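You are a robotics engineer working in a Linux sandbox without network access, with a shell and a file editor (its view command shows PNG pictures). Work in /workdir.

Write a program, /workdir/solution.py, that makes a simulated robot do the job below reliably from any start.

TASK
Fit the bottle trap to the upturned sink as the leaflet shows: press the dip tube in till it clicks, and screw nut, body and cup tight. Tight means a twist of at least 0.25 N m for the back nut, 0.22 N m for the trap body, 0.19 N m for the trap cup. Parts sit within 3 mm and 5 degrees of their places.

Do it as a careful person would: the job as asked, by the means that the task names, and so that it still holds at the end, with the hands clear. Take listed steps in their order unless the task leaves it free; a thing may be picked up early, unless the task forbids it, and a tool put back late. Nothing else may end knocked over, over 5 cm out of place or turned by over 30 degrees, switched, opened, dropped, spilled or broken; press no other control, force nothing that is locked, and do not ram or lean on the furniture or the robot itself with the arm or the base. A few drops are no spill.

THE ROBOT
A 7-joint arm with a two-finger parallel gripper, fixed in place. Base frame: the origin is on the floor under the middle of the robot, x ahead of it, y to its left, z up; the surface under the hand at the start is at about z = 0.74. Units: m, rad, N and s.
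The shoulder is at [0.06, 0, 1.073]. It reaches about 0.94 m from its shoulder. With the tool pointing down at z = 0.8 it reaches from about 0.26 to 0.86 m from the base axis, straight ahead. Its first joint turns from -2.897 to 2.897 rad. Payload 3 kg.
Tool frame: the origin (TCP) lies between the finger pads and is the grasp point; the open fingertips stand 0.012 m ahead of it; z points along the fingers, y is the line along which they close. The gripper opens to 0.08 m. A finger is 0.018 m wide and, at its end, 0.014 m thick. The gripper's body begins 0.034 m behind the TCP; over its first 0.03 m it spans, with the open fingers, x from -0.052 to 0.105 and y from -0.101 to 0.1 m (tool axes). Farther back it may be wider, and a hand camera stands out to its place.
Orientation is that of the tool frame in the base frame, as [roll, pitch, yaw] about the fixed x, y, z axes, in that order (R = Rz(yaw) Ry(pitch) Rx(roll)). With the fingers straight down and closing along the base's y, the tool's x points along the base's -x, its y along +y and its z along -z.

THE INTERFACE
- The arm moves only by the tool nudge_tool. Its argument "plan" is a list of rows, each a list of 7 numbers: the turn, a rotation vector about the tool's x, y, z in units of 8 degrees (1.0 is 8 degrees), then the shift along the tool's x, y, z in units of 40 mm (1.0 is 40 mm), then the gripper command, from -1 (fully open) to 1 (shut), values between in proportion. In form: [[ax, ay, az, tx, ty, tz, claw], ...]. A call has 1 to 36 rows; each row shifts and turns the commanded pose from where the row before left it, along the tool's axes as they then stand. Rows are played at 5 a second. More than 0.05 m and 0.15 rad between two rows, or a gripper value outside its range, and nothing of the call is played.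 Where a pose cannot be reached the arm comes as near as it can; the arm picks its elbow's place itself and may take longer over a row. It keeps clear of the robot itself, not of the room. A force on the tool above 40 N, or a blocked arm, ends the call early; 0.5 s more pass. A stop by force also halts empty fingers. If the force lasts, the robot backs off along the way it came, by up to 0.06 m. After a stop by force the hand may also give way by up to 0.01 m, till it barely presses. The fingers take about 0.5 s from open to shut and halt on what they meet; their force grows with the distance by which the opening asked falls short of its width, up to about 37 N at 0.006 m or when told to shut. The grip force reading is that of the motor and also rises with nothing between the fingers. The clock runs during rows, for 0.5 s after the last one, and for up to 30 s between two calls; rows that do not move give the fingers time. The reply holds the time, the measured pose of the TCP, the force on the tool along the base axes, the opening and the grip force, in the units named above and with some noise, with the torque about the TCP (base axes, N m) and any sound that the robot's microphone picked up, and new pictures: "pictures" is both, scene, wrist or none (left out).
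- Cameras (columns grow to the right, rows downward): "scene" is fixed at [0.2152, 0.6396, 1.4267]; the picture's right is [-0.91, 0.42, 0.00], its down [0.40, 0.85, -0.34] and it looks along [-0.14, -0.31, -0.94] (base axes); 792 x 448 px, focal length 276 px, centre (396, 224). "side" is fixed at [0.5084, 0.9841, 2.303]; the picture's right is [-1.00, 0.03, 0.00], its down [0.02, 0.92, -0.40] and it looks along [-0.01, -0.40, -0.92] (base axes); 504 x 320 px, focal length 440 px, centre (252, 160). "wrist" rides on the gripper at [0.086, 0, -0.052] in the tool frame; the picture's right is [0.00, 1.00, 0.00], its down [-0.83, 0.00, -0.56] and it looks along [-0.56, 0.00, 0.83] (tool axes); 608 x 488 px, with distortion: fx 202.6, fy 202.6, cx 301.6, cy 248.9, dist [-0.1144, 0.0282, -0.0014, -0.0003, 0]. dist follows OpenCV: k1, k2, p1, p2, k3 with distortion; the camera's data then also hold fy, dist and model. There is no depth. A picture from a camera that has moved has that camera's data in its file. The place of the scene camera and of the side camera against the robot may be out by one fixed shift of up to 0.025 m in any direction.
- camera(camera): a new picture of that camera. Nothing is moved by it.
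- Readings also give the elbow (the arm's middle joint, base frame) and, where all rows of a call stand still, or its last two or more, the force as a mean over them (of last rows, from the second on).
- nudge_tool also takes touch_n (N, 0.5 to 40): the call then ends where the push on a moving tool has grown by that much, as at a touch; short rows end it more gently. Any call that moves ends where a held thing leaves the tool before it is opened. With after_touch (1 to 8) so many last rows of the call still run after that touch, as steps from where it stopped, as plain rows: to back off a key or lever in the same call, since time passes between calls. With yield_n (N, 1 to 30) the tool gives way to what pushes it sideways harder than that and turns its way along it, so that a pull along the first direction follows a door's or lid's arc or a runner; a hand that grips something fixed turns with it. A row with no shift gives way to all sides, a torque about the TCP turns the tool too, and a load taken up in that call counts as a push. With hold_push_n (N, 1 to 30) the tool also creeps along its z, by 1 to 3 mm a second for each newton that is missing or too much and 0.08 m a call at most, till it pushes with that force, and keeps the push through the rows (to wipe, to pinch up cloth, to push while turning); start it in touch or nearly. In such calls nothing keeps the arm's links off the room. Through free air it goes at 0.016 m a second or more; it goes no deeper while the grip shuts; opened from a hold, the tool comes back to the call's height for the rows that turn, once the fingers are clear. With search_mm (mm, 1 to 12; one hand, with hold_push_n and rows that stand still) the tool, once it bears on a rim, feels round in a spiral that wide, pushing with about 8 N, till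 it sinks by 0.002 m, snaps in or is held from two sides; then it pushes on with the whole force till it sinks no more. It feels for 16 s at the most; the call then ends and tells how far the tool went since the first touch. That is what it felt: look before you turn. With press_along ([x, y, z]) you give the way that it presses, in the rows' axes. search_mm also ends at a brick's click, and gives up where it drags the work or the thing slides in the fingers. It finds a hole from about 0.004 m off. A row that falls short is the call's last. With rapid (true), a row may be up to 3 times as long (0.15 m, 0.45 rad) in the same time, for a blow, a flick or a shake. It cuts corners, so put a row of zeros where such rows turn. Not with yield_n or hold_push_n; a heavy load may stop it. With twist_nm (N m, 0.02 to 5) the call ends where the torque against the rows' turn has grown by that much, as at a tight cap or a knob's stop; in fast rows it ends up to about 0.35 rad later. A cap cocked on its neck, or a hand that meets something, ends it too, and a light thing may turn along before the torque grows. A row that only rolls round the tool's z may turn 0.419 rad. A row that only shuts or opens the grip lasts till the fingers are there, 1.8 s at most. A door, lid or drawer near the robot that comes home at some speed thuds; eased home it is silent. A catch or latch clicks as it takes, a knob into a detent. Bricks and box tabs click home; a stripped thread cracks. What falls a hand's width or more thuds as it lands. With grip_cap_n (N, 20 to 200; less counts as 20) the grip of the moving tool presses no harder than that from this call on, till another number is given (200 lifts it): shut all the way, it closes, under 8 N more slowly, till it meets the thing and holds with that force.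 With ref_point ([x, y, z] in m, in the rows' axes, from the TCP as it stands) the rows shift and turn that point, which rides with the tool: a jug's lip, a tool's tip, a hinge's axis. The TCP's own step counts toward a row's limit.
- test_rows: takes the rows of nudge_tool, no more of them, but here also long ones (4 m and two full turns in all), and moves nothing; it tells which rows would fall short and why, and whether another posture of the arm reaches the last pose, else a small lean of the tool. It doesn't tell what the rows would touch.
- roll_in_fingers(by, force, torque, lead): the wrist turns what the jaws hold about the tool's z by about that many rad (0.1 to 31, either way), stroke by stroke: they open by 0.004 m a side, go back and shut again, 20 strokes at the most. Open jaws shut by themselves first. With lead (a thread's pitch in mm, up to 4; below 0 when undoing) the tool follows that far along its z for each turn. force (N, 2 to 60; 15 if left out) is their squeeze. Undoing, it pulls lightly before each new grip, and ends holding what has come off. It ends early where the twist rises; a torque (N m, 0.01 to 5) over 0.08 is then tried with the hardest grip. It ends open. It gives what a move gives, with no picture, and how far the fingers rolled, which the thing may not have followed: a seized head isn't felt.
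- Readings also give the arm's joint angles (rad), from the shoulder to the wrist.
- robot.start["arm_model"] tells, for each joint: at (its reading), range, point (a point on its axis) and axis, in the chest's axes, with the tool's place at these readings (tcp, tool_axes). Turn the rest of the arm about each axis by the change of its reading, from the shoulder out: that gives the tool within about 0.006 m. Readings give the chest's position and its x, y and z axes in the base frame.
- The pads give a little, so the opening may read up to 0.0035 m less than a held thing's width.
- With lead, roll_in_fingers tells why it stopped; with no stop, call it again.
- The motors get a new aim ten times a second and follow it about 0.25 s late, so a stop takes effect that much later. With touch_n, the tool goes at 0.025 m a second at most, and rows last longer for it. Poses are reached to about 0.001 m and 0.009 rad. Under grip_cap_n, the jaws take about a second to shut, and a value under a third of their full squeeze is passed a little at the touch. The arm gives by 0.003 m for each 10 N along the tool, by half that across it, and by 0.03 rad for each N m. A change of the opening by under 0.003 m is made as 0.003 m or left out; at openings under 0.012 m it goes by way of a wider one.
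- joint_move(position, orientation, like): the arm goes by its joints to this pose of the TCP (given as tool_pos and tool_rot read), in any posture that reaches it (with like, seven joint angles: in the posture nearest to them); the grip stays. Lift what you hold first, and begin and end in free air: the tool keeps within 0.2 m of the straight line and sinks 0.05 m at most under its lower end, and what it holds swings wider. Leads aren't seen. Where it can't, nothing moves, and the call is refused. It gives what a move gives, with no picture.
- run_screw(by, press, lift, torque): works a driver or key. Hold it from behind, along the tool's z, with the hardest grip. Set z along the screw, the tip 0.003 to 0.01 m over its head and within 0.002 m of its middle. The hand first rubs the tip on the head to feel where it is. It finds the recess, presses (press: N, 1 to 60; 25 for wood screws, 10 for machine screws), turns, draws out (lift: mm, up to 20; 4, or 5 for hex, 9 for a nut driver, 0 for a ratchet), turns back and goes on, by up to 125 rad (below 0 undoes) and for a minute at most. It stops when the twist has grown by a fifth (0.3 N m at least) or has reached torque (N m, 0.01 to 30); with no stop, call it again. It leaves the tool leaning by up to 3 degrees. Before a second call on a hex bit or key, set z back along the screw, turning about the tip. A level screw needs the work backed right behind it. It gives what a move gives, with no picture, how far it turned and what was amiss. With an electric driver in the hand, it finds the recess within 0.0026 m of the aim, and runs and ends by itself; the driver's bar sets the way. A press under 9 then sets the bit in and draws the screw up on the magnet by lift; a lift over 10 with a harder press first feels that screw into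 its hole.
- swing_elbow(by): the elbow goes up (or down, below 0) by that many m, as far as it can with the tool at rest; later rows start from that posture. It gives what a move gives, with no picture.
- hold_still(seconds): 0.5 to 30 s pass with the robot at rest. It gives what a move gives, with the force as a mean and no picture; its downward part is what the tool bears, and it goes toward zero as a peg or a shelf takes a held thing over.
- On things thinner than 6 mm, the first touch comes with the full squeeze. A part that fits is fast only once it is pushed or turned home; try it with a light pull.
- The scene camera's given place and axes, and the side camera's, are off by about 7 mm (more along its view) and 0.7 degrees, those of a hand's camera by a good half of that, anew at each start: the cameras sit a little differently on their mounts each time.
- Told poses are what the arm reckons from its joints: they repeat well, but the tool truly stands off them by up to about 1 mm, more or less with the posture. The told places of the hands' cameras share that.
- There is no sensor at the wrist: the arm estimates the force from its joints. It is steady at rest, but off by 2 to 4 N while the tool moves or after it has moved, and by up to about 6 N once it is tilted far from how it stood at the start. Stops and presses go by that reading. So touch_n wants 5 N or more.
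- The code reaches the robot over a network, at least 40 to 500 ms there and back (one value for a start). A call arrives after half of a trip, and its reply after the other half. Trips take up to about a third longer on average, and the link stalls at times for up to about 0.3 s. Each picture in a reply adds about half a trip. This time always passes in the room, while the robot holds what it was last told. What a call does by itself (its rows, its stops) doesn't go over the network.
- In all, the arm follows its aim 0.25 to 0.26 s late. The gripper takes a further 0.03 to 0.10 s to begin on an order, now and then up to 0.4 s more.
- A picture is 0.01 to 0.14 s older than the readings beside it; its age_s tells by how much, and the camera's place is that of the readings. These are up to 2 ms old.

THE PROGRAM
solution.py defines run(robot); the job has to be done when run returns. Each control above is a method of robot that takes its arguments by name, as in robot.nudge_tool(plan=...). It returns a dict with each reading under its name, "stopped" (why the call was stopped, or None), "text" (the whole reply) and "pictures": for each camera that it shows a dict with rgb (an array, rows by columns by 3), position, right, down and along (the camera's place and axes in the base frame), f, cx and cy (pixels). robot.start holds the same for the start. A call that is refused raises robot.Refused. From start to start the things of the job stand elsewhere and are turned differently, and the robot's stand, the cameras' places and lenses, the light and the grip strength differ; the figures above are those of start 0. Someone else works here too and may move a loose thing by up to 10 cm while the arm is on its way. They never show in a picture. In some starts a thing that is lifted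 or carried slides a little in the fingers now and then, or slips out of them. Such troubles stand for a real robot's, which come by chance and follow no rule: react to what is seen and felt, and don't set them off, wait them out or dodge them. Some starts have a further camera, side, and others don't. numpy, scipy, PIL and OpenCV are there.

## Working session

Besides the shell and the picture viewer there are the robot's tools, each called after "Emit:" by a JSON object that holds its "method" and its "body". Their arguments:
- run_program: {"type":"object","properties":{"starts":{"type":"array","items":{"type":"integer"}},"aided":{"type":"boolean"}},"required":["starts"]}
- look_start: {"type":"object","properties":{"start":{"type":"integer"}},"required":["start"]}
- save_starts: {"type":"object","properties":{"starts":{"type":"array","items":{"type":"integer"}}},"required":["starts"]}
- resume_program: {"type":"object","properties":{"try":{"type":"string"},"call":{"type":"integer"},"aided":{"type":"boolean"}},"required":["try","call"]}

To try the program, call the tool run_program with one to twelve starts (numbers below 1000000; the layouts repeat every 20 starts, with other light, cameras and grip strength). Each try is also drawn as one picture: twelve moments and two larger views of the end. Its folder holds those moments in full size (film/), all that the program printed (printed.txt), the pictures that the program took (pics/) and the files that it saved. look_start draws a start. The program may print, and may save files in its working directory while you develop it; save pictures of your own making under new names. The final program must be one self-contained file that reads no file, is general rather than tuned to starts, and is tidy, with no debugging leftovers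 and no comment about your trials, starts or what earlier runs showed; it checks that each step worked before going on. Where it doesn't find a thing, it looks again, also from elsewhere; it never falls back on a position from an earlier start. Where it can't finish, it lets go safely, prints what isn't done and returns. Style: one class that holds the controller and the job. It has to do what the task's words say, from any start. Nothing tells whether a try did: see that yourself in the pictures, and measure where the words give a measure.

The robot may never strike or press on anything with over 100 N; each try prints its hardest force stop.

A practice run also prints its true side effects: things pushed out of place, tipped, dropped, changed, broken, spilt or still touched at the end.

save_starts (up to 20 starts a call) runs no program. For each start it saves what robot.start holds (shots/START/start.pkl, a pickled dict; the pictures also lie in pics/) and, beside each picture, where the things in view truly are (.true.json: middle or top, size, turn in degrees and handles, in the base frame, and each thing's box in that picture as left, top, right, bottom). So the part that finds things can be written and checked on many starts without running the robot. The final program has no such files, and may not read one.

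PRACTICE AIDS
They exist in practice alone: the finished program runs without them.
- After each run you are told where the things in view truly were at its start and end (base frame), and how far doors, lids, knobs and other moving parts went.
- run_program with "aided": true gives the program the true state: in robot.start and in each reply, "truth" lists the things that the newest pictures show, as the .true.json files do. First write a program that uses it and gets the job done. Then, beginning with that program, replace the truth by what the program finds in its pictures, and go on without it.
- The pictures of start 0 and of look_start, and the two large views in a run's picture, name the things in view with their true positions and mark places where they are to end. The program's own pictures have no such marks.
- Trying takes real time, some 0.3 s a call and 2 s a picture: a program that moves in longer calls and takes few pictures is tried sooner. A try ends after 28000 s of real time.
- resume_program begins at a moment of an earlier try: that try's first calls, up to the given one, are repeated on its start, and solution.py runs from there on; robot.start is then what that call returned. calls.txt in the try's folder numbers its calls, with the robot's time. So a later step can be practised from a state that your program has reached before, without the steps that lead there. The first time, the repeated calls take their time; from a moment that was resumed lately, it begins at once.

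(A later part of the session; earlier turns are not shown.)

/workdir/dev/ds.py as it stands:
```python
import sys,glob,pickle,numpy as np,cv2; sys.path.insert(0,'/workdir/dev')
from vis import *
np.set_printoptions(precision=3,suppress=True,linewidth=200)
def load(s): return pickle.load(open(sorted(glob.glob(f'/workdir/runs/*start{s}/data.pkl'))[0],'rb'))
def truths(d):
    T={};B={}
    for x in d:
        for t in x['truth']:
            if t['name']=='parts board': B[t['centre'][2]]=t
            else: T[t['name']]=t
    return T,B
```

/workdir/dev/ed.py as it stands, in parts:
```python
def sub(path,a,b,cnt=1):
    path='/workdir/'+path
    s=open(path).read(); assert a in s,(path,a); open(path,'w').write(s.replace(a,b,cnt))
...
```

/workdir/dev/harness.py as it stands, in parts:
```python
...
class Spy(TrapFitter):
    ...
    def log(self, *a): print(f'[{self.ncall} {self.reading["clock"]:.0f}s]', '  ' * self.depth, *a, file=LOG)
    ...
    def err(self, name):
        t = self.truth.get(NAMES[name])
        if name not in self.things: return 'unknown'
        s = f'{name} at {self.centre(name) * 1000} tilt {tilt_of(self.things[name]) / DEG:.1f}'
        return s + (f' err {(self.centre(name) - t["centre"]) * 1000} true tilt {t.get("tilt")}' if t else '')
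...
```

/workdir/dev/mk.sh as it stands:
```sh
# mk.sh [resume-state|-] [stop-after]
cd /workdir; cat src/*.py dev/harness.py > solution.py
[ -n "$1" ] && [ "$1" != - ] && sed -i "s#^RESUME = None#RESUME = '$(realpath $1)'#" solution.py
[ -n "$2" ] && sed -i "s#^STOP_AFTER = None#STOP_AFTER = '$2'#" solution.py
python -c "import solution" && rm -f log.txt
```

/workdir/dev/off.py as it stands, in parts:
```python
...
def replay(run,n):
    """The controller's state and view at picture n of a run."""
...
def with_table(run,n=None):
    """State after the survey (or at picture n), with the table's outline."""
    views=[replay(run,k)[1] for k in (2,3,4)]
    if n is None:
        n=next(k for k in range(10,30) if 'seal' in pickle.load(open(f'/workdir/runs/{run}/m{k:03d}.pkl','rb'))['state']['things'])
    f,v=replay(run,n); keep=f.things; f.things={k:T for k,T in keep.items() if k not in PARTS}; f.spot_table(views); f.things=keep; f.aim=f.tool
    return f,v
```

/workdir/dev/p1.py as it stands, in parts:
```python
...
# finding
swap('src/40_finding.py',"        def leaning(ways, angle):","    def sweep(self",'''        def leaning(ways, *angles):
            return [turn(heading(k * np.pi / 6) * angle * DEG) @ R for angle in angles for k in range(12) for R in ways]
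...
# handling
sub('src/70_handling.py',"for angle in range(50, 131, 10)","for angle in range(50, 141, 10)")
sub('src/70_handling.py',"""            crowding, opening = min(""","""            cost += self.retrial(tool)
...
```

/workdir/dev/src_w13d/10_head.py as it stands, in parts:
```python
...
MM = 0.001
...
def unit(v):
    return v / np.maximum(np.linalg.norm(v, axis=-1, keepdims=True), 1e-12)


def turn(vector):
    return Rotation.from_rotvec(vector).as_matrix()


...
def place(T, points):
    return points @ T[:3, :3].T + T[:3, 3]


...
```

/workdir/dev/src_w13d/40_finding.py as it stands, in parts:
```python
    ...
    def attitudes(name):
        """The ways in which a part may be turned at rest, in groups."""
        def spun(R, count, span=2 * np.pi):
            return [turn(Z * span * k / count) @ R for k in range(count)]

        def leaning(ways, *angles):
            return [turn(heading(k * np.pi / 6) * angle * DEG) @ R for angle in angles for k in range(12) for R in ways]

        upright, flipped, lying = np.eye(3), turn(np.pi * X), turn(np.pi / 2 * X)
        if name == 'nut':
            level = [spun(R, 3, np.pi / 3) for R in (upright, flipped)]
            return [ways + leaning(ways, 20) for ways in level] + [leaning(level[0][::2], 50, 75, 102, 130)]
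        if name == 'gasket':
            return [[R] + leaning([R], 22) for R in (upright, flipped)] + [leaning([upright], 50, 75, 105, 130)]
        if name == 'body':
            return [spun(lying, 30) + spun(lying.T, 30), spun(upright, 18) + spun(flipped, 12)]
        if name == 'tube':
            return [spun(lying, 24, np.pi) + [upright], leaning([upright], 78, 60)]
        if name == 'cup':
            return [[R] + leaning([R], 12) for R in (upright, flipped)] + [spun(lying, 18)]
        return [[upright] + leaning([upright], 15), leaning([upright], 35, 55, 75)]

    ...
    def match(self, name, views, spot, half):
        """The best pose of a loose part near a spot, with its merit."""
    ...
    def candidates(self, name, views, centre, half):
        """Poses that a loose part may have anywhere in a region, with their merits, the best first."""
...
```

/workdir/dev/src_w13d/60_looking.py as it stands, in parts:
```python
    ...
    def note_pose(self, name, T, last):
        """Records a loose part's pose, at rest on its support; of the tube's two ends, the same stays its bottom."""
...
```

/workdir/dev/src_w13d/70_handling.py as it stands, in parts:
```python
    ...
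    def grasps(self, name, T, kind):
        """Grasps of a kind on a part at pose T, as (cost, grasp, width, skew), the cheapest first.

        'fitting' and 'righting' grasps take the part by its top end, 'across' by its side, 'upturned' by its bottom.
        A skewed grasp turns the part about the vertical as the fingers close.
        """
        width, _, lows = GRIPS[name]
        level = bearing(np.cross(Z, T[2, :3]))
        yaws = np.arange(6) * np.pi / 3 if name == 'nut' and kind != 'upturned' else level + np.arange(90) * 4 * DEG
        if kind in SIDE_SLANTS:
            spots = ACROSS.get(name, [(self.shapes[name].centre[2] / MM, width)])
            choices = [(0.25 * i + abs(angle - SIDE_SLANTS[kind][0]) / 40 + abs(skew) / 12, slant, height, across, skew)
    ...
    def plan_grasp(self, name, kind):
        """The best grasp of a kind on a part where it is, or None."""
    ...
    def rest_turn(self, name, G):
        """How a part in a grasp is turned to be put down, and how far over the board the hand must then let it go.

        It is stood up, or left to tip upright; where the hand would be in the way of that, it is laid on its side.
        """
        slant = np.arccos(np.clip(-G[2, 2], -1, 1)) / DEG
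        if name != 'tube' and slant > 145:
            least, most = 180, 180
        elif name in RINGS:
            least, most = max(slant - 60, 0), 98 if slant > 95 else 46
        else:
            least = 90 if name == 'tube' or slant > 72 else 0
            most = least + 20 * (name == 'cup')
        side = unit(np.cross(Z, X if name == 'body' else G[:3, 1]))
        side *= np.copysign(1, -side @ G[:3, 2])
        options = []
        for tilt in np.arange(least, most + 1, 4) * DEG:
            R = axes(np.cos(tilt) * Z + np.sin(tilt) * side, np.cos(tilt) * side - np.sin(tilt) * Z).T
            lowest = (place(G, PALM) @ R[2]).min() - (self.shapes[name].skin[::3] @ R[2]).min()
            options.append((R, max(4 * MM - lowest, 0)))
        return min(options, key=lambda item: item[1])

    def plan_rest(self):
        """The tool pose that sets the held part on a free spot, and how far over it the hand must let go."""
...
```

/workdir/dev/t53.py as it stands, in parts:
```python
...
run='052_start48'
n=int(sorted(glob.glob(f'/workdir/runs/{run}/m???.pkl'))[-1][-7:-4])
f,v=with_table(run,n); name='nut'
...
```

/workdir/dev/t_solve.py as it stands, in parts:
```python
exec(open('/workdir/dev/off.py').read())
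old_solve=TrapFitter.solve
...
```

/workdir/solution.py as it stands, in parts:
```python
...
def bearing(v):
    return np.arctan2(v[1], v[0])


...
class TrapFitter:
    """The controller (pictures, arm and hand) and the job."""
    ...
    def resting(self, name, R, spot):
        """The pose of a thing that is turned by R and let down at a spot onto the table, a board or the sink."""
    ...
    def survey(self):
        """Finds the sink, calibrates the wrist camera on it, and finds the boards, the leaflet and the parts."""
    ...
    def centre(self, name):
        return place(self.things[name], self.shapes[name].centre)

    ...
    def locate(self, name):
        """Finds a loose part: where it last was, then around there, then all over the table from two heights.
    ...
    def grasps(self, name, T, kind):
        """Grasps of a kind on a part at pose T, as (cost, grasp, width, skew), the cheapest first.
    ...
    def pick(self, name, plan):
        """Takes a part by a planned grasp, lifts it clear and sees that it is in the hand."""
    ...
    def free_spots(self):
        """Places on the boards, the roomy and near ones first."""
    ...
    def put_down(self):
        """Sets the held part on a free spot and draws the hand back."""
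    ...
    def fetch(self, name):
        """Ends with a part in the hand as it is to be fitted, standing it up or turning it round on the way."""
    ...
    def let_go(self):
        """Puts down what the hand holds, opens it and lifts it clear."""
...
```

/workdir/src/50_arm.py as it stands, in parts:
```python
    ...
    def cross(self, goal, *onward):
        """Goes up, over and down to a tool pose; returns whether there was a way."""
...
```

View /workdir/dev/m100.png

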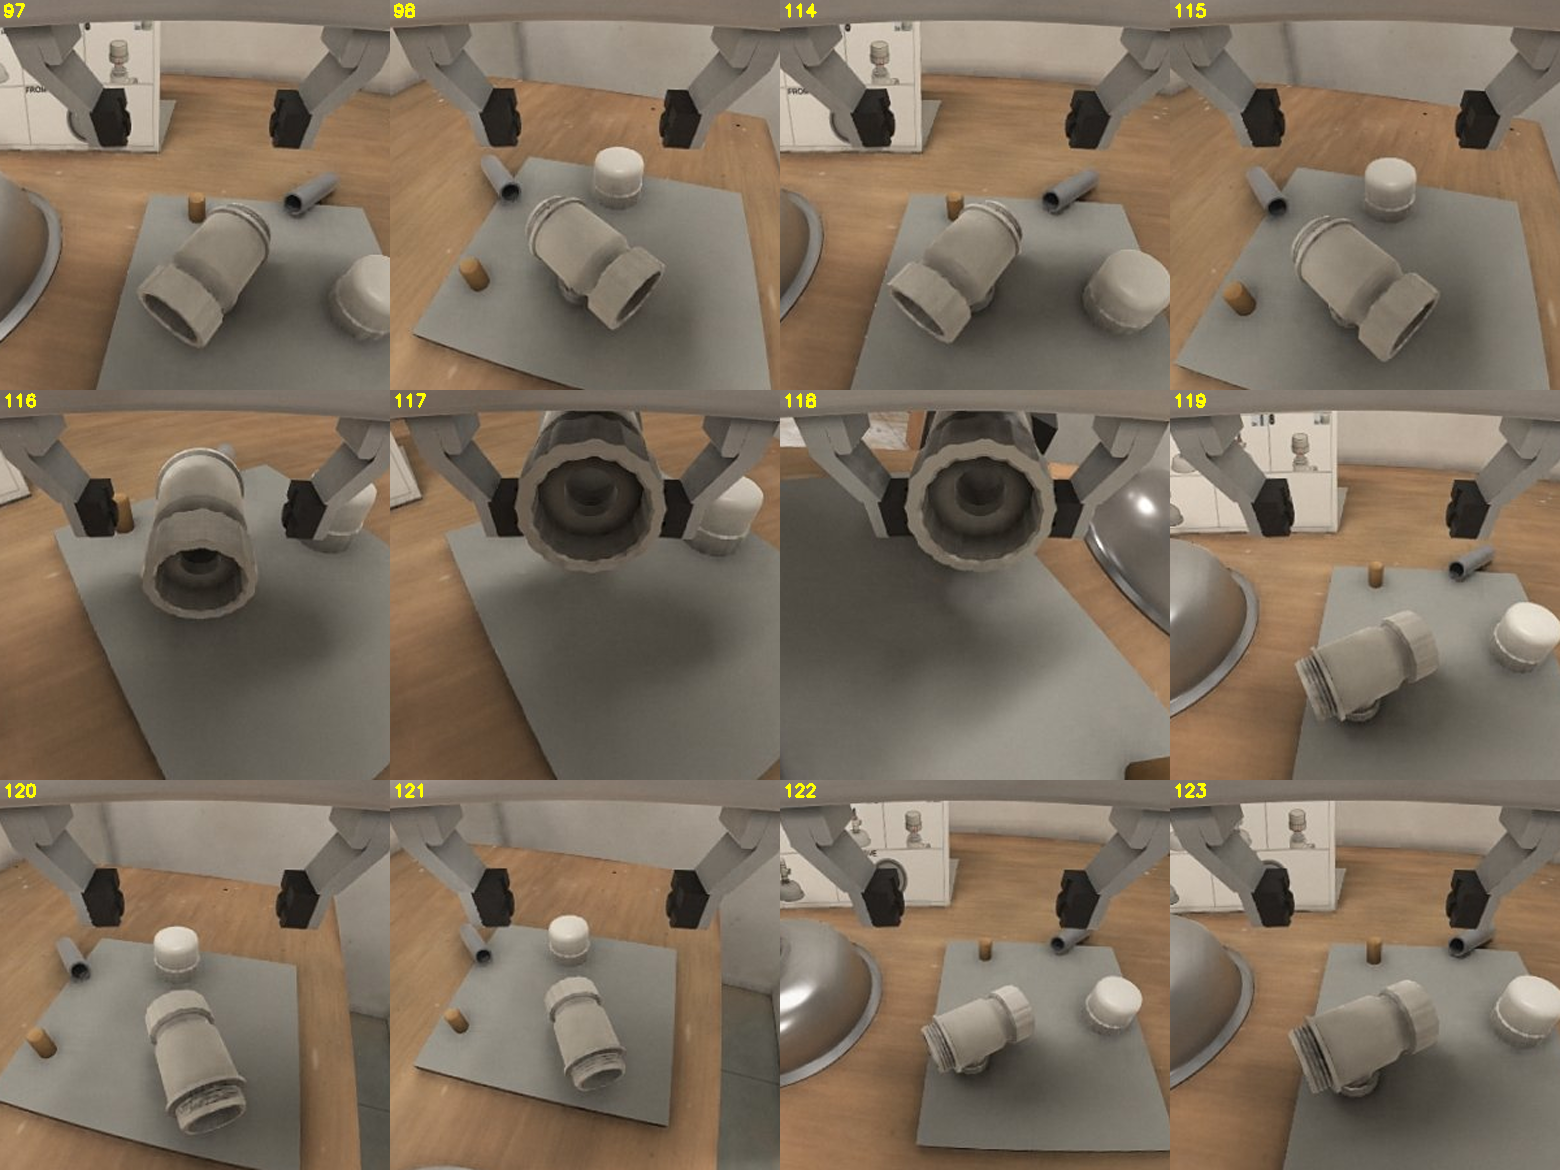

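```bash
cd /workdir && cp -r src dev/src_w14a && python - <<'E'
import sys; sys.path.insert(0,'dev')
from ed import *
sub('src/40_finding.py',"""            return [spun(lying, 30) + spun(lying.T, 30), spun(upright, 18) + spun(flipped, 12)]
""","""            on_outlet = turn(np.pi / 2 * Y)
            return [spun(R, 30) + spun(R.T, 30) for R in (lying, on_outlet)] + [spun(upright, 18) + spun(flipped, 12)]
""")
sub('src/70_handling.py',"""        side = unit(np.cross(Z, X if name == 'body' else G[:3, 1]))
        side *= np.copysign(1, -side @ G[:3, 2])
""","""        side = max((X, Y), key=lambda way: abs(way @ G[:3, 2])) if name == 'body' else unit(np.cross(Z, G[:3, 1]))
        side = side * np.copysign(1, -side @ G[:3, 2])
""")
E
awk 'length>120' src/*.py; cat > dev/t_outlet.py <<'E'
exec(open('/workdir/dev/off.py').read())
run='063_start100'
def show(f,T): return f"c {place(T,f.shapes['body'].centre)*1000} z {T[:3,2]} x {T[:3,0]}"
for ns,spot in (((91,92),[649.6,146.1,800]),((95,96),[720.7,146.5,797]),((114,115),[716.5,151.5,794]),((119,120),[653.7,130,809])):
    f,v=with_table(run,ns[1]); views=[replay(run,ns[0])[1],v]; f.things.pop('body',None)
    t=time.time(); m,T=f.match('body',views,np.array(spot)*MM,24*MM); print(ns,'match %.2f'%m,show(f,T),'%.1fs'%(time.time()-t))
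    if m>0.4:
        f.note_pose('body',T,None); f.opening=0.06
        for kind in ('fitting','righting','across','upturned'):
            plan=f.plan_grasp('body',kind)
            if plan:
                G=plan.grasp; print('   ',kind,'cost %.1f'%plan.cost,'tool z in body',G[:3,2],'h',G[2,3]*1000)
                f.held,f.load,f.span='body',np.linalg.inv(G),plan.width
                goal,drop=f.plan_rest(); print('     rest',show(f,goal@f.load),'drop',drop); f.held=f.load=None; break
for ns in ((93,94),(121,122)):
    f,v=with_table(run,ns[1]); views=[replay(run,ns[0])[1],v]; f.things.pop('body',None)
    t=time.time(); c=f.candidates('body',views,np.array([0.65,0.14,0.78]),0.24); print(ns,'cands',len(c),'%.2f'%c[0][0],show(f,c[0][1]),'%.1fs'%(time.time()-t))
E
python dev/t_outlet.py; nproc
```

```text
(91, 92) match 0.19 c [638.59 139.67 794.49] z [-0.95 -0.3   0.  ] x [-0.04  0.11 -0.99] 3.2s
(95, 96) match 0.68 c [711.23 160.69 794.51] z [0.95 0.3  0.  ] x [ 0.  0. -1.] 3.2s
    across cost 0.4 tool z in body [ 1. -0.  0.] h 92.7
     rest c [653.31 130.22 793.65] z [-0.98 -0.2   0.  ] x [-0. -0. -1.] drop 0
(114, 115) match 0.66 c [711.09 160.75 794.67] z [0.95 0.3  0.  ] x [ 0. -0. -1.] 3.2s
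    across cost 0.4 tool z in body [ 1.  0. -0.] h 92.7
     rest c [669.63 149.16 793.65] z [-0.98 -0.22  0.  ] x [-0. -0. -1.] drop 0
(119, 120) match 0.67 c [654.63 132.72 794.48] z [-0.98  0.18  0.01] x [-0.01  0.   -1.  ] 3.3s
    righting cost 1.2 tool z in body [ 0.83 -0.17 -0.53] h 99.49146403620631
     rest c [653.31 130.22 800.  ] z [ 0. -0.  1.] x [0.12 0.99 0.  ] drop 0
(93, 94) cands 5 0.58 c [709.95 164.91 793.96] z [ 0.94  0.34 -0.01] x [-0.08  0.2  -0.98] 17.7s
(121, 122) cands 2 0.64 c [655.15 133.01 793.65] z [-0.98  0.18  0.  ] x [-0.    0.01 -1.  ] 7.7s
2
```

```bash
cd /workdir && grep -n "> set_on tube" -A75 runs/063_start99/log.txt | cut -c1-175 | grep -v "nudge [0-9]*  p" | head -48; cat src/30_pictures.py | sed -n '/def fit/,$p' | tail -22
```

```text
557:[317 682s]    > set_on tube
558-[317 682s]      > hover tube
559-[318 690s]        . joint 0  p [ 485.   352.2 1112.6] e [-0.2 -0.3  0.1] F [-2.4 -1.4  3. ] tz -0.20 op 22.9 q 0.30 0.19 0.08 1.89 0.96 1.63 -2.17   
560-[319 691s]        . joint 0  p [ 485.1  352.5 1077.2] e [-0.1 -0.  -0.3] F [-0.7 -1.5  3.8] tz 0.02 op 22.9 q 0.30 0.23 0.08 1.92 0.96 1.59 -2.23   
561-[320 692s]        . nudge 1 {'pictures': 'wrist'} p [ 485.1  352.5 1077.1] e [-0.1 -0.  -0.4] F [-0.9 -1.5  3.8] tz 0.02 op 22.9 q 0.30 0.23 0.08 1.92 0.96 1.59 -2.23   
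562-[320 692s]        < check_load view = None tube at [ 477.8  359.9 1034.5] tilt 0.3 load [76.8 -0.8 51. ] axis [-89.1   1.2 -45.4] (0s)
563-[320 692s]        < track_stack [view] = True sink at [480.8 356.7 807. ] tilt 0.0 axis [480.8 356.7 740. ] (0s)
565-[322 694s]        . nudge 1 {'pictures': 'wrist'} p [ 488.   349.4 1057.5] e [-0.2  0.3 -0.1] F [-2.1 -2.1  3.6] tz -0.19 op 22.9 q 0.29 0.26 0.08 1.92 0.95 1.57 -2.26   
566-[322 694s]        < check_load view = None tube at [ 480.8  356.7 1014.7] tilt 0.3 load [76.9 -0.8 51. ] axis [-89.1   1.1 -45.4] (0s)
567-[322 694s]        < track_stack [view] = True sink at [480.8 356.7 807. ] tilt 0.0 axis [480.8 356.7 740. ] (0s)
568-[322 694s]      < hover = arr  (16s)
570-[324 704s]        . nudge 36 {'touch_n': 6} p [ 488.2  349.6 1016.4] e [0.1 0.4 0.3] F [-0.8 -2.6  2.5] tz -0.02 op 22.9 q 0.30 0.32 0.09 1.94 0.95 1.51 -2.32   
571-[325 709s]        . nudge 36 {'touch_n': 6} p [488.5 349.1 997.9] e [ 0.4 -0.1 -0. ] F [-1.8 -2.7  3.8] tz -0.09 op 22.9 q 0.30 0.35 0.09 1.95 0.95 1.49 -2.35  stopped in 
572-[325 709s]      < lower 149.000 = 166.146  (11s)
575-[328 712s]        . nudge 21 {'touch_n': 6} p [489.2 348.8 998.1] e [-0.2 -0.4  0. ] F [-2.3 -1.9  4.2] tz -0.09 op 22.9 q 0.29 0.35 0.09 1.95 0.95 1.49 -2.35  stopped in 
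576-[328 712s]      < lower 149.000 = 166.346  (2s)
579-[331 716s]        . nudge 21 {'touch_n': 6} p [489.  350.  998.4] e [ 0.2 -0.2  0. ] F [-2.1 -1.9  2.4] tz -0.13 op 22.9 q 0.29 0.35 0.09 1.95 0.95 1.49 -2.34  stopped in 
580-[331 716s]      < lower 149.000 = 166.646  (2s)
583-[334 720s]        . nudge 21 {'touch_n': 6} p [487.7 350.4 998.5] e [ 0.2  0.1 -0. ] F [-2.  -0.4  2.5] tz 0.02 op 22.9 q 0.29 0.35 0.10 1.95 0.95 1.49 -2.35  stopped in r
584-[334 720s]      < lower 149.000 = 166.746  (2s)
587-[337 724s]        . nudge 21 {'touch_n': 6} p [487.1 349.4 997.9] e [ 0.2  0.3 -0. ] F [-1.3 -1.1  1.2] tz 0.02 op 22.9 q 0.29 0.35 0.10 1.96 0.95 1.49 -2.35  stopped in r
588-[337 724s]      < lower 149.000 = 166.146  (2s)
591-[340 727s]        . nudge 21 {'touch_n': 6} p [487.2 348.2 997.9] e [-0.3  0.1  0. ] F [-1.3 -2.   2.5] tz -0.06 op 22.9 q 0.29 0.35 0.10 1.96 0.95 1.49 -2.35  stopped in 
592-[340 727s]      < lower 149.000 = 166.146  (2s)
595-[343 731s]        . nudge 21 {'touch_n': 6} p [489.1 347.8 997.6] e [ 0.4 -0.3  0. ] F [-1.8 -3.   2.9] tz -0.06 op 22.9 q 0.29 0.35 0.10 1.95 0.95 1.49 -2.35  stopped in 
596-[343 731s]      < lower 149.000 = 165.846  (2s)
599-[346 735s]        . nudge 20 {'touch_n': 6} p [490.6 349.8 998.2] e [-0.1  0.7 -0. ] F [-1.4 -3.3  3.1] tz -0.15 op 22.9 q 0.29 0.35 0.10 1.94 0.95 1.49 -2.34  stopped in 
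600-[346 735s]      < lower 149.000 = 166.446  (2s)
603-[349 738s]        . nudge 21 {'touch_n': 6} p [489.9 350.9 998.5] e [-0.2  0.2  0. ] F [-1.2 -2.5  3.4] tz -0.11 op 22.9 q 0.29 0.35 0.10 1.94 0.95 1.49 -2.34  stopped in 
604-[349 738s]      < lower 149.000 = 166.746  (2s)
607-[352 742s]        . nudge 21 {'touch_n': 6} p [489.2 351.9 998.7] e [ 0.3  0.3 -0. ] F [-1.9 -2.2  3.1] tz -0.12 op 22.9 q 0.29 0.35 0.11 1.94 0.95 1.49 -2.34  stopped in 
608-[352 742s]      < lower 149.000 = 166.946  (2s)
611-[355 746s]        . nudge 21 {'touch_n': 6} p [487.9 352.  998.4] e [ 0.6  0.4 -0. ] F [-2.5 -2.6  2.5] tz -0.10 op 22.9 q 0.28 0.35 0.11 1.95 0.95 1.49 -2.34  stopped in 
612-[355 746s]      < lower 149.000 = 166.646  (2s)
615-[358 749s]        . nudge 21 {'touch_n': 6} p [486.9 351.1 998.2] e [ 0.8  0.4 -0. ] F [-2.7 -1.9  2.5] tz -0.13 op 22.9 q 0.28 0.35 0.11 1.96 0.95 1.49 -2.34  stopped in 
616-[358 749s]      < lower 149.000 = 166.446  (2s)
619-[361 753s]        . nudge 21 {'touch_n': 6} p [486.9 349.3 998. ] e [ 1.3  0.1 -0. ] F [-1.6 -2.6  2.6] tz -0.18 op 22.9 q 0.28 0.35 0.11 1.96 0.95 1.49 -2.35  stopped in 
620-[361 753s]      < lower 149.000 = 166.276  (3s)
623-[364 757s]        . nudge 20 {'touch_n': 6} p [487.  348.4 998. ] e [ 0.9  0.7 -0. ] F [-1.2 -3.   3.3] tz -0.17 op 22.9 q 0.28 0.35 0.11 1.96 0.95 1.49 -2.35  stopped in 
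624-[364 757s]      < lower 149.000 = 166.286  (2s)
627-[367 760s]        . nudge 21 {'touch_n': 6} p [488.2 347.7 997.7] e [ 0.9  0.9 -0. ] F [-2.  -3.3  4.4] tz -0.11 op 22.9 q 0.27 0.35 0.11 1.96 0.95 1.49 -2.35  stopped in 
628-[367 760s]      < lower 149.000 = 165.986  (3s)
631-[370 767s]        . nudge 20 {'touch_n': 6} p [489.9 347.3 981.4] e [1.  0.5 0.7] F [-2.7 -1.9  5.8] tz -0.07 op 22.9 q 0.27 0.38 0.11 1.95 0.94 1.47 -2.37   
632-[370 767s]      < lower 149.000 = 149.626  (8s)
                if len(points):
                    way, offset, weight = self.edge_offsets(view, points, tangents, spread)
                    eye = view.tool @ self.mount
                    rows.append(np.hstack([way, np.cross(points - pivot, way), -way @ eye[:3, :3],
                                           -np.cross(points - eye[:3, 3], way) @ eye[:3, :3]])[:, :len(prior)])
                    offsets.append(offset)
                    weights.append(weight * np.where(outline, 1, 0.6))
            if not rows:
                break
            rows, offsets, weights = np.concatenate(rows), np.concatenate(offsets), np.concatenate(weights)
            drift = np.linalg.inv(self.told_mount) @ self.mount
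            moved = np.r_[pivot - place(start, centre), turn_of(T[:3, :3] @ start[:3, :3].T),
                          drift[:3, 3], turn_of(drift[:3, :3])][:len(prior)]
            step = np.zeros(len(prior))
            for scale in (1.5, 1, 0.7, 0.5, 0.5):
                weighted = rows.T * weights / (1 + ((offsets - rows @ step) / (scale * spread)) ** 2) ** 2
                step = np.linalg.solve(weighted @ rows + np.diag(prior ** 2), weighted @ offsets - prior ** 2 * moved)
            R = turn(step[3:6]) @ T[:3, :3]
            T = pose(pivot + step[:3] - R @ centre, R)
            if calibrate:
                self.mount = self.mount @ pose(step[6:9], turn(step[9:]))
        return T
```

```bash
cd /workdir && cat > dev/t_outlet2.py <<'E'
exec(open('/workdir/dev/off.py').read())
import re,os
cv2.setNumThreads(1)
part=int(sys.argv[1])
runs=[os.path.basename(d) for r in ('054','055','056','063') for d in sorted(glob.glob(f'/workdir/runs/{r}_*'))][part::2]
bad=n=0
for run in runs:
    calls={pickle.load(open(p,'rb'))['call']:int(p[-7:-4]) for p in glob.glob(f'/workdir/runs/{run}/m???.pkl')}
    L=open(f'/workdir/runs/{run}/log.txt').read().split('\n')
    for i,l in enumerate(L):
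        m=re.search(r'> look_closely body \[(.*)\]',l)
        if not m: continue
        spot=np.array(m.group(1).split(),float)*MM
        k=next((x for x in L[i:i+14] if '< match body' in x),None)
        if not k: continue
        call=int(k[1:].split()[0]); mm=re.search(r'= \[(.*),\[(.*)\]\]',k); merit=float(mm.group(1)); p=np.array(mm.group(2).split(),float)*MM
        if merit<0.4 or call not in calls: continue
        f,v=replay(run,calls[call]); views=[replay(run,calls[call]-1)[1],v]; f.things.pop('body',None)
        new,T=f.match('body',views,spot,24*MM); n+=1
        d=np.linalg.norm(T[:3,3]-p)*1000
        if d>2 or abs(T[2,0])>0.5: bad+=1; print(run,call,'old %.2f new %.2f d %.1f'%(merit,new,d),T[:3,0],T[:3,2],flush=True)
print('cases',n,'differ',bad)
E
(OMP_NUM_THREADS=1 python dev/t_outlet2.py 0 > /tmp/o0.txt 2>&1 &  OMP_NUM_THREADS=1 python dev/t_outlet2.py 1 > /tmp/o1.txt 2>&1; wait); cat /tmp/o0.txt /tmp/o1.txt | cut -c1-200
```

```text
063_start100 427 old 0.48 new 0.66 d 0.1 [ 0. -0. -1.] [0.95 0.3  0.  ]
cases 60 differ 1
063_start109 218 old 0.70 new 0.59 d 2.9 [ 0.98 -0.11 -0.14] [-0.09 -0.98  0.15]
cases 54 differ 1
```

```bash
cd /workdir && cat dev/e_chaos2.py
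```

```text
def refetch(f, name):
    for attempt in range(6):
        try:
            f.fetch(name); return True
        except LookupError as e:
            print('   ', repr(e), f.ncall); return False
        except (RuntimeError, ValueError, f.robot.Refused) as e:
            print('   ', name, 'trouble:', str(e)[:70], f.ncall); f.let_go()
    return False
def throw(f, name, rng):
    goal = pose(f.axis(HEIGHTS[name][0] + 30), f.fitting_turn(name)) @ np.linalg.inv(f.load)
    start = f.tool; frac = rng.uniform(0.25, 0.95)
    p = start[:3, 3] + (goal - start)[:3, 3] * frac; p[2] = max(goal[2, 3], start[2, 3]) + 0.01
    R = start[:3, :3] @ turn(turn_of(start[:3, :3].T @ goal[:3, :3]) * frac)
    way = unit((goal - start)[:3, 3] * (X + Y))
    try: f.travel(pose(p - 0.06 * way, R))
    except RuntimeError as e:
        if 'left the tool' in str(e): raise
        f.travel(shifted(goal, -0.12 * way + 0.01 * Z))
    shut = float(np.clip(1 - f.opening / 0.04, -1, 1)); step = (f.aim[:3, :3].T @ way * rng.uniform(0.4, 0.8)).tolist()
    f.call('nudge_tool', shifted(f.aim, 0 * way), plan=[[0, 0, 0, *step, shut]] + [[0, 0, 0, *step, -1]] * 3)
    f.aim = f.tool; f.opening = 0.08
def run(robot):
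    t0 = time.time(); f = Spy(robot); rng = np.random.default_rng(int(robot.start['tool_pos'][0] * 1e4) + SEED)
    f.survey()
    for name in ['gasket'] + rng.permutation(CHAOS)[:NPARTS].tolist():
        for k in range(4):
            f.save(name); n0 = f.ncall
            ok = refetch(f, name); t = f.truth.get(NAMES[name], {})
            print(name, k, 'calls', n0, '-', f.ncall, 'OK' if ok else 'FAILED', f.err(name) if ok else '')
            if not ok: break
            try:
                if k < 3 and time.time() - t0 < 1500: throw(f, name, rng)
                else: f.put_down(); break
            except (RuntimeError, robot.Refused) as e: print('    throw:', str(e)[:60])
            f.let_go()
        if time.time() - t0 > 1400: break
    print('calls', f.ncall, 'real %.0f' % (time.time() - t0))
SEED = 11; NPARTS = 2; CHAOS = ['nut', 'seal', 'washer', 'cup', 'body', 'tube']
```

```bash
cd /workdir && python - <<'E'
exec(open('/workdir/dev/off.py').read())
run='063_start109'
calls={pickle.load(open(p,'rb'))['call']:int(p[-7:-4]) for p in glob.glob(f'/workdir/runs/{run}/m???.pkl')}
f,v=replay(run,calls[218]); views=[replay(run,calls[218]-1)[1],v]; spot=f.centre('body')
print('new, with the last pose', f.match('body',views,spot,24*MM)[0])
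f.things.pop('body'); print('new, without', f.match('body',views,spot,24*MM)[0])
new=TrapFitter.attitudes; f.attitudes=lambda n:new(n)[::2]; print('old, without', f.match('body',views,spot,24*MM)[0])
E
cat > dev/e_outlet.py <<'E'

def refetch(f, name):
    for attempt in range(6):
        try:
            f.fetch(name); return True
        except LookupError as e:
            print('   ', repr(e), f.ncall); return False
        except (RuntimeError, ValueError, f.robot.Refused) as e:
            print('   ', name, 'trouble:', str(e)[:70], f.ncall); f.let_go()
    return False
def lay(f, sign, rng):
    spot = next(s for s in f.free_spots() if 0.5 < np.linalg.norm(s[:2]) < 0.68)
    T = f.resting('body', turn(Z * (bearing(spot) + (sign < 0) * np.pi)), spot)
    f.plan_rest = lambda: (T @ np.linalg.inv(f.load), 0)
    try: f.put_down()
    finally: del f.plan_rest
    f.locate('body')
    f.grasps = lambda *a: [g for g in TrapFitter.grasps(f, *a) if sign * g[1][0, 2] > 0.6 and abs(g[1][1, 2]) < 0.04]
    try: plan = f.plan_grasp('body', 'righting')
    finally: del f.grasps
    if not plan: raise RuntimeError('no plan for laying')
    f.pick('body', plan)
    R = turn(Z * rng.uniform(0, 6.28)) @ turn(sign * np.pi / 2 * Y)
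    f.rest_turn = lambda *a: (R, 0)
    try: f.put_down()
    finally: del f.rest_turn
    print('   laid', 'on outlet' if sign > 0 else 'on back', f.things['body'][:3, 2] * 100, f.ncall)
    spot = f.centre('body') + rng.uniform(-0.08, 0.08, 3) * (X + Y)
    f.things['body'] = f.resting('body', np.eye(3), spot)
def run(robot):
    t0 = time.time(); f = Spy(robot); rng = np.random.default_rng(abs(int(robot.start['tool_pos'][0] * 1e4)))
    f.survey()
    for sign in (1, -1, 1, 0):
        n0 = f.ncall; ok = refetch(f, 'body')
        print('calls', n0, '-', f.ncall, 'OK' if ok else 'FAILED', f.err('body') if ok else '')
        if not ok: break
        try:
            if not sign or time.time() - t0 > 1500: f.put_down(); break
            lay(f, sign, rng)
        except (RuntimeError, robot.Refused) as e: print('    lay:', str(e)[:60]); f.let_go()
    print('calls', f.ncall, 'real %.0f' % (time.time() - t0))
E
cat src/*.py dev/harness.py dev/e_outlet.py > solution.py && python -c "import solution" && rm -f log.txt
```

```text
new, with the last pose 0.7001456814932276
new, without 0.5883334148169928
old, without 0.5883334148169928
```

Emit:
{"method": "run_program", "body": {"starts": [0,1,4,7,13,15], "aided": true}}

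```text
start 0: the program ran to its end; ended at 601 s after 282 calls; force stops 0; side effects: none; picture: runs/064_start0/film.png
truly, at the start (base frame, m): upturned steel sink middle [0.502, 0.364, 0.807], turned 26.0 degrees; rubber seal middle [0.338, 0.563, 0.762], turned -45.0 degrees; plastic washer middle [0.26, 0.641, 0.762], turned -45.0 degrees; stepped gasket middle [0.224, 0.548, 0.757], turned 44.0 degrees; back nut middle [0.408, 0.692, 0.756], turned -62.0 degrees; trap body middle [0.739, 0.215, 0.777], turned 6.0 degrees; dip tube middle [0.897, 0.195, 0.761], turned -46.0 degrees; trap cup middle [0.812, 0.074, 0.778], turned 148.0 degrees; parts board middle [0.288, 0.591, 0.75], turned -45.0 degrees
truly, at the end (base frame, m): upturned steel sink middle [0.502, 0.364, 0.807], turned 26.0 degrees; rubber seal middle [0.338, 0.563, 0.762], turned -45.0 degrees; plastic washer middle [0.26, 0.641, 0.762], turned -45.0 degrees; stepped gasket middle [0.224, 0.548, 0.757], turned 44.0 degrees; back nut middle [0.408, 0.692, 0.756], turned -62.0 degrees; trap body middle [0.652, 0.13, 0.8], turned 111.0 degrees; dip tube middle [0.898, 0.195, 0.761], turned -46.0 degrees; trap cup middle [0.812, 0.074, 0.778], turned 148.0 degrees; parts board middle [0.742, 0.12, 0.761], turned -41.0 degrees
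calls 28 - 66 OK body at [653.3 131.  840.2] tilt 0.2 err [0.3 0.  0.2] true tilt 0
   laid on outlet [ 47.7 -87.9  -0.4] 99
calls 99 - 135 OK body at [654.7 130.4 839.3] tilt 0.2 err [-0.3  0.4 -0.7] true tilt 0
    lay: there is no room to put the body down
calls 169 - 181 OK body at [653.3 131.7 839.4] tilt 0.1 err [-0.7  0.7  0.4] true tilt 0
   laid on outlet [-88.3 -47.   -0.1] 210
    body trouble: the body is not where it was 227
calls 210 - 274 OK body at [654.4 128.5 840.2] tilt 0.2 err [0.4 0.5 0.2] true tilt 0
calls 282 real 543

start 1: the program ran to its end; ended at 646 s after 301 calls; force stops 0; side effects: none; picture: runs/064_start1/film.png
truly, at the start (base frame, m): upturned steel sink middle [0.382, 0.369, 0.807], turned 142.0 degrees; rubber seal middle [0.246, 0.601, 0.762], turned -46.0 degrees; plastic washer middle [0.17, 0.681, 0.762], turned -46.0 degrees; stepped gasket middle [0.12, 0.592, 0.757], turned -108.0 degrees; back nut middle [0.168, 0.794, 0.756], turned 81.0 degrees; trap body middle [0.844, 0.218, 0.771], turned 3.0 degrees; dip tube middle [0.575, 0.177, 0.765], turned 63.0 degrees; trap cup middle [0.695, 0.176, 0.778], turned 64.0 degrees; parts board middle [0.632, 0.189, 0.761], turned -44.0 degrees
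truly, at the end (base frame, m): upturned steel sink middle [0.382, 0.369, 0.807], turned 142.0 degrees; rubber seal middle [0.246, 0.601, 0.762], turned -46.0 degrees; plastic washer middle [0.17, 0.681, 0.762], turned -46.0 degrees; stepped gasket middle [0.12, 0.592, 0.757], turned -108.0 degrees; back nut middle [0.168, 0.794, 0.756], turned 81.0 degrees; trap body middle [0.612, 0.277, 0.8], turned 63.0 degrees; dip tube middle [0.578, 0.181, 0.764], turned 64.0 degrees; trap cup middle [0.695, 0.176, 0.778], turned 64.0 degrees; parts board middle [0.632, 0.189, 0.761], turned -44.0 degrees; leaflet middle [0.622, 0.621, 0.873], turned -43.0 degrees
calls 28 - 68 OK body at [612.7 276.7 839.9] tilt 0.0 err [ 0.7 -0.3 -0.1] true tilt 0
   laid on outlet [ 70.5 -70.9  -0.2] 101
    body trouble: the body is not where it was 118
calls 101 - 165 OK body at [629.6 292.8 839.6] tilt 0.3 err [ 0.6 -0.2 -0.4] true tilt 0
    lay: there is no room to put the body down
calls 202 - 215 OK body at [627.7 295.2 839.6] tilt 0.1 err [-0.3 -0.8 -0.4] true tilt 0
   laid on outlet [ 77.8 -62.9  -0.1] 248
calls 248 - 293 OK body at [628.  293.2 840. ] tilt 0.1 err [ 0.  -0.8 -0. ] true tilt 0
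calls 301 real 597

start 4: the program ran to its end; ended at 682 s after 292 calls; force stops 0; side effects: none; picture: runs/064_start4/film.png
truly, at the start (base frame, m): upturned steel sink middle [0.347, 0.353, 0.807], turned 55.0 degrees; rubber seal middle [0.149, 0.583, 0.762], turned -55.0 degrees; plastic washer middle [0.086, 0.674, 0.762], turned -55.0 degrees; stepped gasket middle [0.122, 0.733, 0.757], turned 123.0 degrees; back nut middle [0.236, 0.702, 0.756], turned -76.0 degrees; trap body middle [0.501, 0.156, 0.777], turned -10.0 degrees; dip tube middle [0.613, 0.233, 0.765], turned -11.0 degrees; trap cup middle [0.692, 0.185, 0.778], turned -53.0 degrees; parts board middle [0.105, 0.62, 0.75], turned -55.0 degrees
truly, at the end (base frame, m): upturned steel sink middle [0.347, 0.353, 0.807], turned 55.0 degrees; rubber seal middle [0.149, 0.583, 0.762], turned -55.0 degrees; plastic washer middle [0.086, 0.674, 0.762], turned -55.0 degrees; stepped gasket middle [0.122, 0.733, 0.757], turned 123.0 degrees; back nut middle [0.236, 0.702, 0.756], turned -76.0 degrees; trap body middle [0.553, 0.188, 0.8], turned 49.0 degrees; dip tube middle [0.618, 0.232, 0.764], turned -11.0 degrees; trap cup middle [0.692, 0.185, 0.778], turned -53.0 degrees; parts board middle [0.577, 0.137, 0.761], turned -39.0 degrees; leaflet middle [0.627, 0.523, 0.873], turned -45.0 degrees
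calls 28 - 65 OK body at [621.8  70.5 840.3] tilt 0.0 err [ 0.8 -0.5  0.3] true tilt 0
   laid on outlet [100.    0.1  -0. ] 96
calls 96 - 138 OK body at [620.6  71.  839.8] tilt 0.3 err [-0.4 -0.  -0.2] true tilt 0
    lay: there is no room to put the body down
calls 172 - 184 OK body at [618.2  69.9 839.8] tilt 0.2 err [-0.8 -0.1  2.8] true tilt 0
   laid on outlet [-76.2 -64.8   0.1] 220
    body trouble: the body is not where it was 237
calls 220 - 284 OK body at [557.7 156.  839.7] tilt 0.2 err [-0.3  0.  -0.3] true tilt 0
calls 292 real 617

start 7: the program ran to its end; ended at 606 s after 286 calls; force stops 0; side effects: none; picture: runs/064_start7/film.png
truly, at the start (base frame, m): upturned steel sink middle [0.298, 0.383, 0.807], turned -46.0 degrees; rubber seal middle [0.165, 0.65, 0.762], turned -49.0 degrees; plastic washer middle [0.093, 0.734, 0.762], turned -49.0 degrees; stepped gasket middle [0.154, 0.834, 0.757], turned -139.0 degrees; back nut middle [0.26, 0.758, 0.755], turned 59.0 degrees; trap body middle [0.537, 0.299, 0.777], turned -77.0 degrees; dip tube middle [0.774, 0.214, 0.764], turned -161.0 degrees; trap cup middle [0.687, 0.189, 0.778], turned -137.0 degrees
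truly, at the end (base frame, m): upturned steel sink middle [0.298, 0.383, 0.807], turned -46.0 degrees; rubber seal middle [0.165, 0.65, 0.762], turned -49.0 degrees; plastic washer middle [0.093, 0.734, 0.762], turned -49.0 degrees; stepped gasket middle [0.154, 0.834, 0.757], turned -139.0 degrees; back nut middle [0.26, 0.758, 0.755], turned 59.0 degrees; trap body middle [0.551, 0.264, 0.8], turned 86.0 degrees; dip tube middle [0.774, 0.214, 0.764], turned -161.0 degrees; trap cup middle [0.687, 0.189, 0.778], turned -137.0 degrees; parts board middle [0.605, 0.214, 0.761], turned -42.0 degrees; leaflet middle [0.592, 0.642, 0.873], turned -40.0 degrees
calls 28 - 66 OK body at [532.9 245.9 839.9] tilt 0.3 err [-0.1 -1.1  1.9] true tilt 0
   laid on outlet [-61.5 -78.9   0.3] 96
calls 96 - 142 OK body at [532.  246.3 839.9] tilt 0.1 err [ 0.   0.3 -0.1] true tilt 0
    lay: there is no room to put the body down
    body trouble: stopped in row 6: the held thing left the tool; the commanded pose is  186
calls 175 - 200 OK body at [540.2 247.6 839.7] tilt 0.2 err [-0.8 -0.4  0.7] true tilt 0
   laid on outlet [-62.6 -78.    0.1] 233
calls 233 - 278 OK body at [535.9 249.2 839.5] tilt 0.2 err [-0.1  0.2 -0.5] true tilt 0
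calls 286 real 542

start 13: the program ran to its end; ended at 527 s after 277 calls; force stops 0; side effects: none; picture: runs/064_start13/film.png
truly, at the start (base frame, m): upturned steel sink middle [0.441, 0.226, 0.807], turned -72.0 degrees; rubber seal middle [0.265, 0.466, 0.762], turned -38.0 degrees; plastic washer middle [0.179, 0.534, 0.762], turned -38.0 degrees; stepped gasket middle [0.155, 0.464, 0.757], turned 29.0 degrees; back nut middle [0.346, 0.503, 0.759], turned 29.0 degrees; trap body middle [0.7, 0.087, 0.777], turned -141.0 degrees; dip tube middle [0.61, 0.051, 0.765], turned -96.0 degrees; trap cup middle [0.855, 0.025, 0.778], turned -68.0 degrees; parts board middle [0.213, 0.488, 0.75], turned -38.0 degrees
truly, at the end (base frame, m): upturned steel sink middle [0.441, 0.226, 0.807], turned -72.0 degrees; rubber seal middle [0.265, 0.466, 0.762], turned -38.0 degrees; plastic washer middle [0.179, 0.534, 0.762], turned -38.0 degrees; stepped gasket middle [0.155, 0.464, 0.757], turned 29.0 degrees; back nut middle [0.346, 0.503, 0.759], turned 29.0 degrees; trap body middle [0.704, -0.067, 0.8], turned -80.0 degrees; dip tube middle [0.61, 0.046, 0.764], turned -96.0 degrees; trap cup middle [0.855, 0.025, 0.778], turned -68.0 degrees; parts board middle [0.704, 0.039, 0.761], turned -45.0 degrees
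calls 28 - 67 OK body at [706.4 -68.3 840.2] tilt 0.3 err [ 1.4 -0.3  0.2] true tilt 0
   laid on outlet [ 18.2 -98.3   0.3] 99
calls 99 - 146 OK body at [704.5 -65.1 840. ] tilt 0.2 err [ 0.5 -0.1 -0. ] true tilt 0
    lay: there is no room to put the body down
calls 179 - 192 OK body at [704.7 -67.3 840. ] tilt 0.1 err [-0.3 -0.3  0. ] true tilt 0
   laid on outlet [-95.1 -31.   -0.3] 223
calls 223 - 269 OK body at [705.9 -66.3 839.9] tilt 0.2 err [ 0.9 -0.3 -0.1] true tilt 0
calls 277 real 495

start 15: the program ran to its end; ended at 690 s after 340 calls; force stops 0; side effects: none; picture: runs/064_start15/film.png
truly, at the start (base frame, m): upturned steel sink middle [0.467, -0.064, 0.807], turned -86.0 degrees; rubber seal middle [0.462, 0.198, 0.762], turned -91.0 degrees; plastic washer middle [0.464, 0.308, 0.762], turned -91.0 degrees; stepped gasket middle [0.564, 0.241, 0.757], turned 30.0 degrees; back nut middle [0.508, 0.392, 0.756], turned -24.0 degrees; trap body middle [0.544, -0.331, 0.777], turned -162.0 degrees; dip tube middle [0.525, -0.492, 0.764], turned 78.0 degrees; trap cup middle [0.449, -0.364, 0.778], turned -120.0 degrees; parts board middle [0.448, 0.254, 0.75], turned -91.0 degrees
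truly, at the end (base frame, m): upturned steel sink middle [0.467, -0.064, 0.807], turned -86.0 degrees; rubber seal middle [0.462, 0.198, 0.762], turned -91.0 degrees; plastic washer middle [0.464, 0.308, 0.762], turned -91.0 degrees; stepped gasket middle [0.564, 0.241, 0.757], turned 30.0 degrees; back nut middle [0.508, 0.392, 0.756], turned -24.0 degrees; trap body middle [0.559, -0.294, 0.8], turned 32.0 degrees; dip tube middle [0.525, -0.492, 0.764], turned 78.0 degrees; trap cup middle [0.449, -0.364, 0.778], turned -121.0 degrees; parts board middle [0.482, -0.367, 0.761], turned -92.0 degrees; leaflet middle [0.763, 0.046, 0.873], turned -101.0 degrees
calls 28 - 66 OK body at [ 533.4 -293.   839.7] tilt 0.2 err [-0.6  0.  -0.3] true tilt 0
    lay: the held thing left the tool; the commanded pose is now the 
calls 94 - 141 OK body at [ 556.6 -343.5  840. ] tilt 0.1 err [-0.4  0.5 -0. ] true tilt 0
    lay: no plan for laying
calls 164 - 229 OK body at [ 556.7 -292.1  839.3] tilt 0.1 err [-0.3  0.9  0.3] true tilt 0
   laid on outlet [-85.7 -51.6  -0.1] 264
    body trouble: the body is not where it was 281
calls 264 - 330 OK body at [ 558.6 -295.1  839.2] tilt 0.1 err [-0.4  0.9  0.2] true tilt 0
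calls 340 real 670
```

```bash
cd /workdir && for s in 0 1 4 15; do echo == $s; grep -v "^\[[0-9]* [0-9]*s\] *\. " runs/064_start$s/log.txt | grep -v "plan_grasp body = None" | grep -B9 -A22 "< pick = RAISED RuntimeError('the body is not where" | grep -v "match body" | cut -c1-190 | grep -E "look_closely|locate|pick"; done
```

```text
== 0
[215 450s]      < look_closely = [0.358,[565.3  52.3 804.4]]  (10s)
[219 461s]      > look_closely body [652.4 131.6 794.9]
[223 472s]      < look_closely = [0.657,[695.2 154.5 808.3]]  (9s)
[223 472s]    < locate = None body at [653.1 131.7 794.1] tilt 90.5 err [1.1 0.7 0.1] true tilt 90 (30s)
[223 472s]    > pick body plan(cost 0.4 slant 58 h 99 op 62 skew 0)
[227 484s]    < pick = RAISED RuntimeError('the body is not where it was')  (7s)
[229 488s]    > locate body
[229 488s]      > look_closely body [653.1 131.7 794.1]
[233 497s]      < look_closely = [0.127,[603.3 163.5 777. ]]  (10s)
[237 507s]      > look_closely body [660.5  74.  794.5]
[241 521s]      < look_closely = [0.672,[701.6  97.1 807.8]]  (13s)
[241 521s]    < locate = None body at [659.6  73.5 793.8] tilt 89.6 err [-0.4  0.5 -0.2] true tilt 90 (39s)
[241 521s]    > pick body plan(cost 0.3 slant 58 h 99 op 62 skew 0)
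[250 542s]    < pick = None  (12s)
== 1
[106 242s]      < look_closely = [0.223,[589.6   7.5 804.6]]  (9s)
[110 252s]      > look_closely body [651.1 101.2 794.7]
[114 262s]      < look_closely = [0.717,[617.8 135.4 807.7]]  (10s)
[114 262s]    < locate = None body at [651.6 101.3 793.8] tilt 89.8 err [ 0.6 -0.7 -0.2] true tilt 90 (28s)
[114 262s]    > pick body plan(cost 0.0 slant 58 h 99 op 62 skew 0)
[118 272s]    < pick = RAISED RuntimeError('the body is not where it was')  (5s)
[120 275s]    > locate body
[120 275s]      > look_closely body [651.6 101.3 793.8]
[124 282s]      < look_closely = [0.206,[612.7  98.4 846.1]]  (7s)
[128 292s]      > look_closely body [602.5 101.6 794.6]
[132 302s]      < look_closely = [0.697,[558.6 121.2 807.9]]  (11s)
[132 302s]    < locate = None body at [602.5 101.7 793.8] tilt 89.7 err [ 0.5 -0.3 -0.2] true tilt 90 (27s)
[132 302s]    > pick body plan(cost 0.1 slant 58 h 99 op 62 skew 0)
[141 322s]    < pick = None  (12s)
[151 344s]    > locate body
== 4
[229 508s]      > look_closely body [633.4  59.2 804.3]
[233 545s]      < look_closely = [0.685,[664.7  98.6 807.1]]  (21s)
[233 545s]    < locate = None body at [626.   70.  793.8] tilt 89.5 err [ 0.   0.  -0.2] true tilt 90 (79s)
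[233 545s]    > pick body plan(cost 0.3 slant 58 h 99 op 62 skew 0)
[237 556s]    < pick = RAISED RuntimeError('the body is not where it was')  (5s)
[239 559s]    > locate body
[239 559s]      > look_closely body [626.   70.  793.8]
[243 568s]      < look_closely = [0.132,[647.9  51.9 782.3]]  (8s)
[247 578s]      > look_closely body [589.9 153.9 793.5]
[251 589s]      < look_closely = [0.663,[599.8 200.7 807.1]]  (12s)
[251 589s]    < locate = None body at [589.9 153.5 793.9] tilt 89.1 err [-0.1 -0.5 -0.1] true tilt 90 (29s)
[251 589s]    > pick body plan(cost 0.1 slant 58 h 99 op 62 skew 0)
[260 614s]    < pick = None  (13s)
== 15
[269 555s]      < look_closely = [0.176,[ 507.4 -415.1  782.7]]  (8s)
[273 564s]      > look_closely body [ 555.3 -366.8  794.5]
[277 574s]      < look_closely = [0.693,[ 596.3 -342.9  807.2]]  (9s)
[277 574s]    < locate = None body at [ 555.  -367.5  793.7] tilt 89.5 err [-1.   0.5 -0.3] true tilt 90 (26s)
[277 574s]    > pick body plan(cost 0.1 slant 58 h 99 op 62 skew 0)
[281 583s]    < pick = RAISED RuntimeError('the body is not where it was')  (4s)
[283 586s]    > locate body
[283 586s]      > look_closely body [ 555.  -367.5  793.7]
[287 594s]      < look_closely = [0.146,[ 573.  -371.8  783. ]]  (7s)
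[291 603s]      > look_closely body [ 562.6 -300.3  794.6]
[295 613s]      < look_closely = [0.691,[ 598.5 -268.3  807.3]]  (8s)
[295 613s]    < locate = None body at [ 562.6 -300.4  793.8] tilt 89.3 err [-0.4  0.6 -0.2] true tilt 90 (24s)
[295 613s]    > pick body plan(cost 0.1 slant 58 h 99 op 62 skew 0)
[304 630s]    < pick = None  (10s)
```

```bash
cd /workdir && cp -r src dev/src_w14b && sh dev/mk.sh
```

```text
(no output)
```

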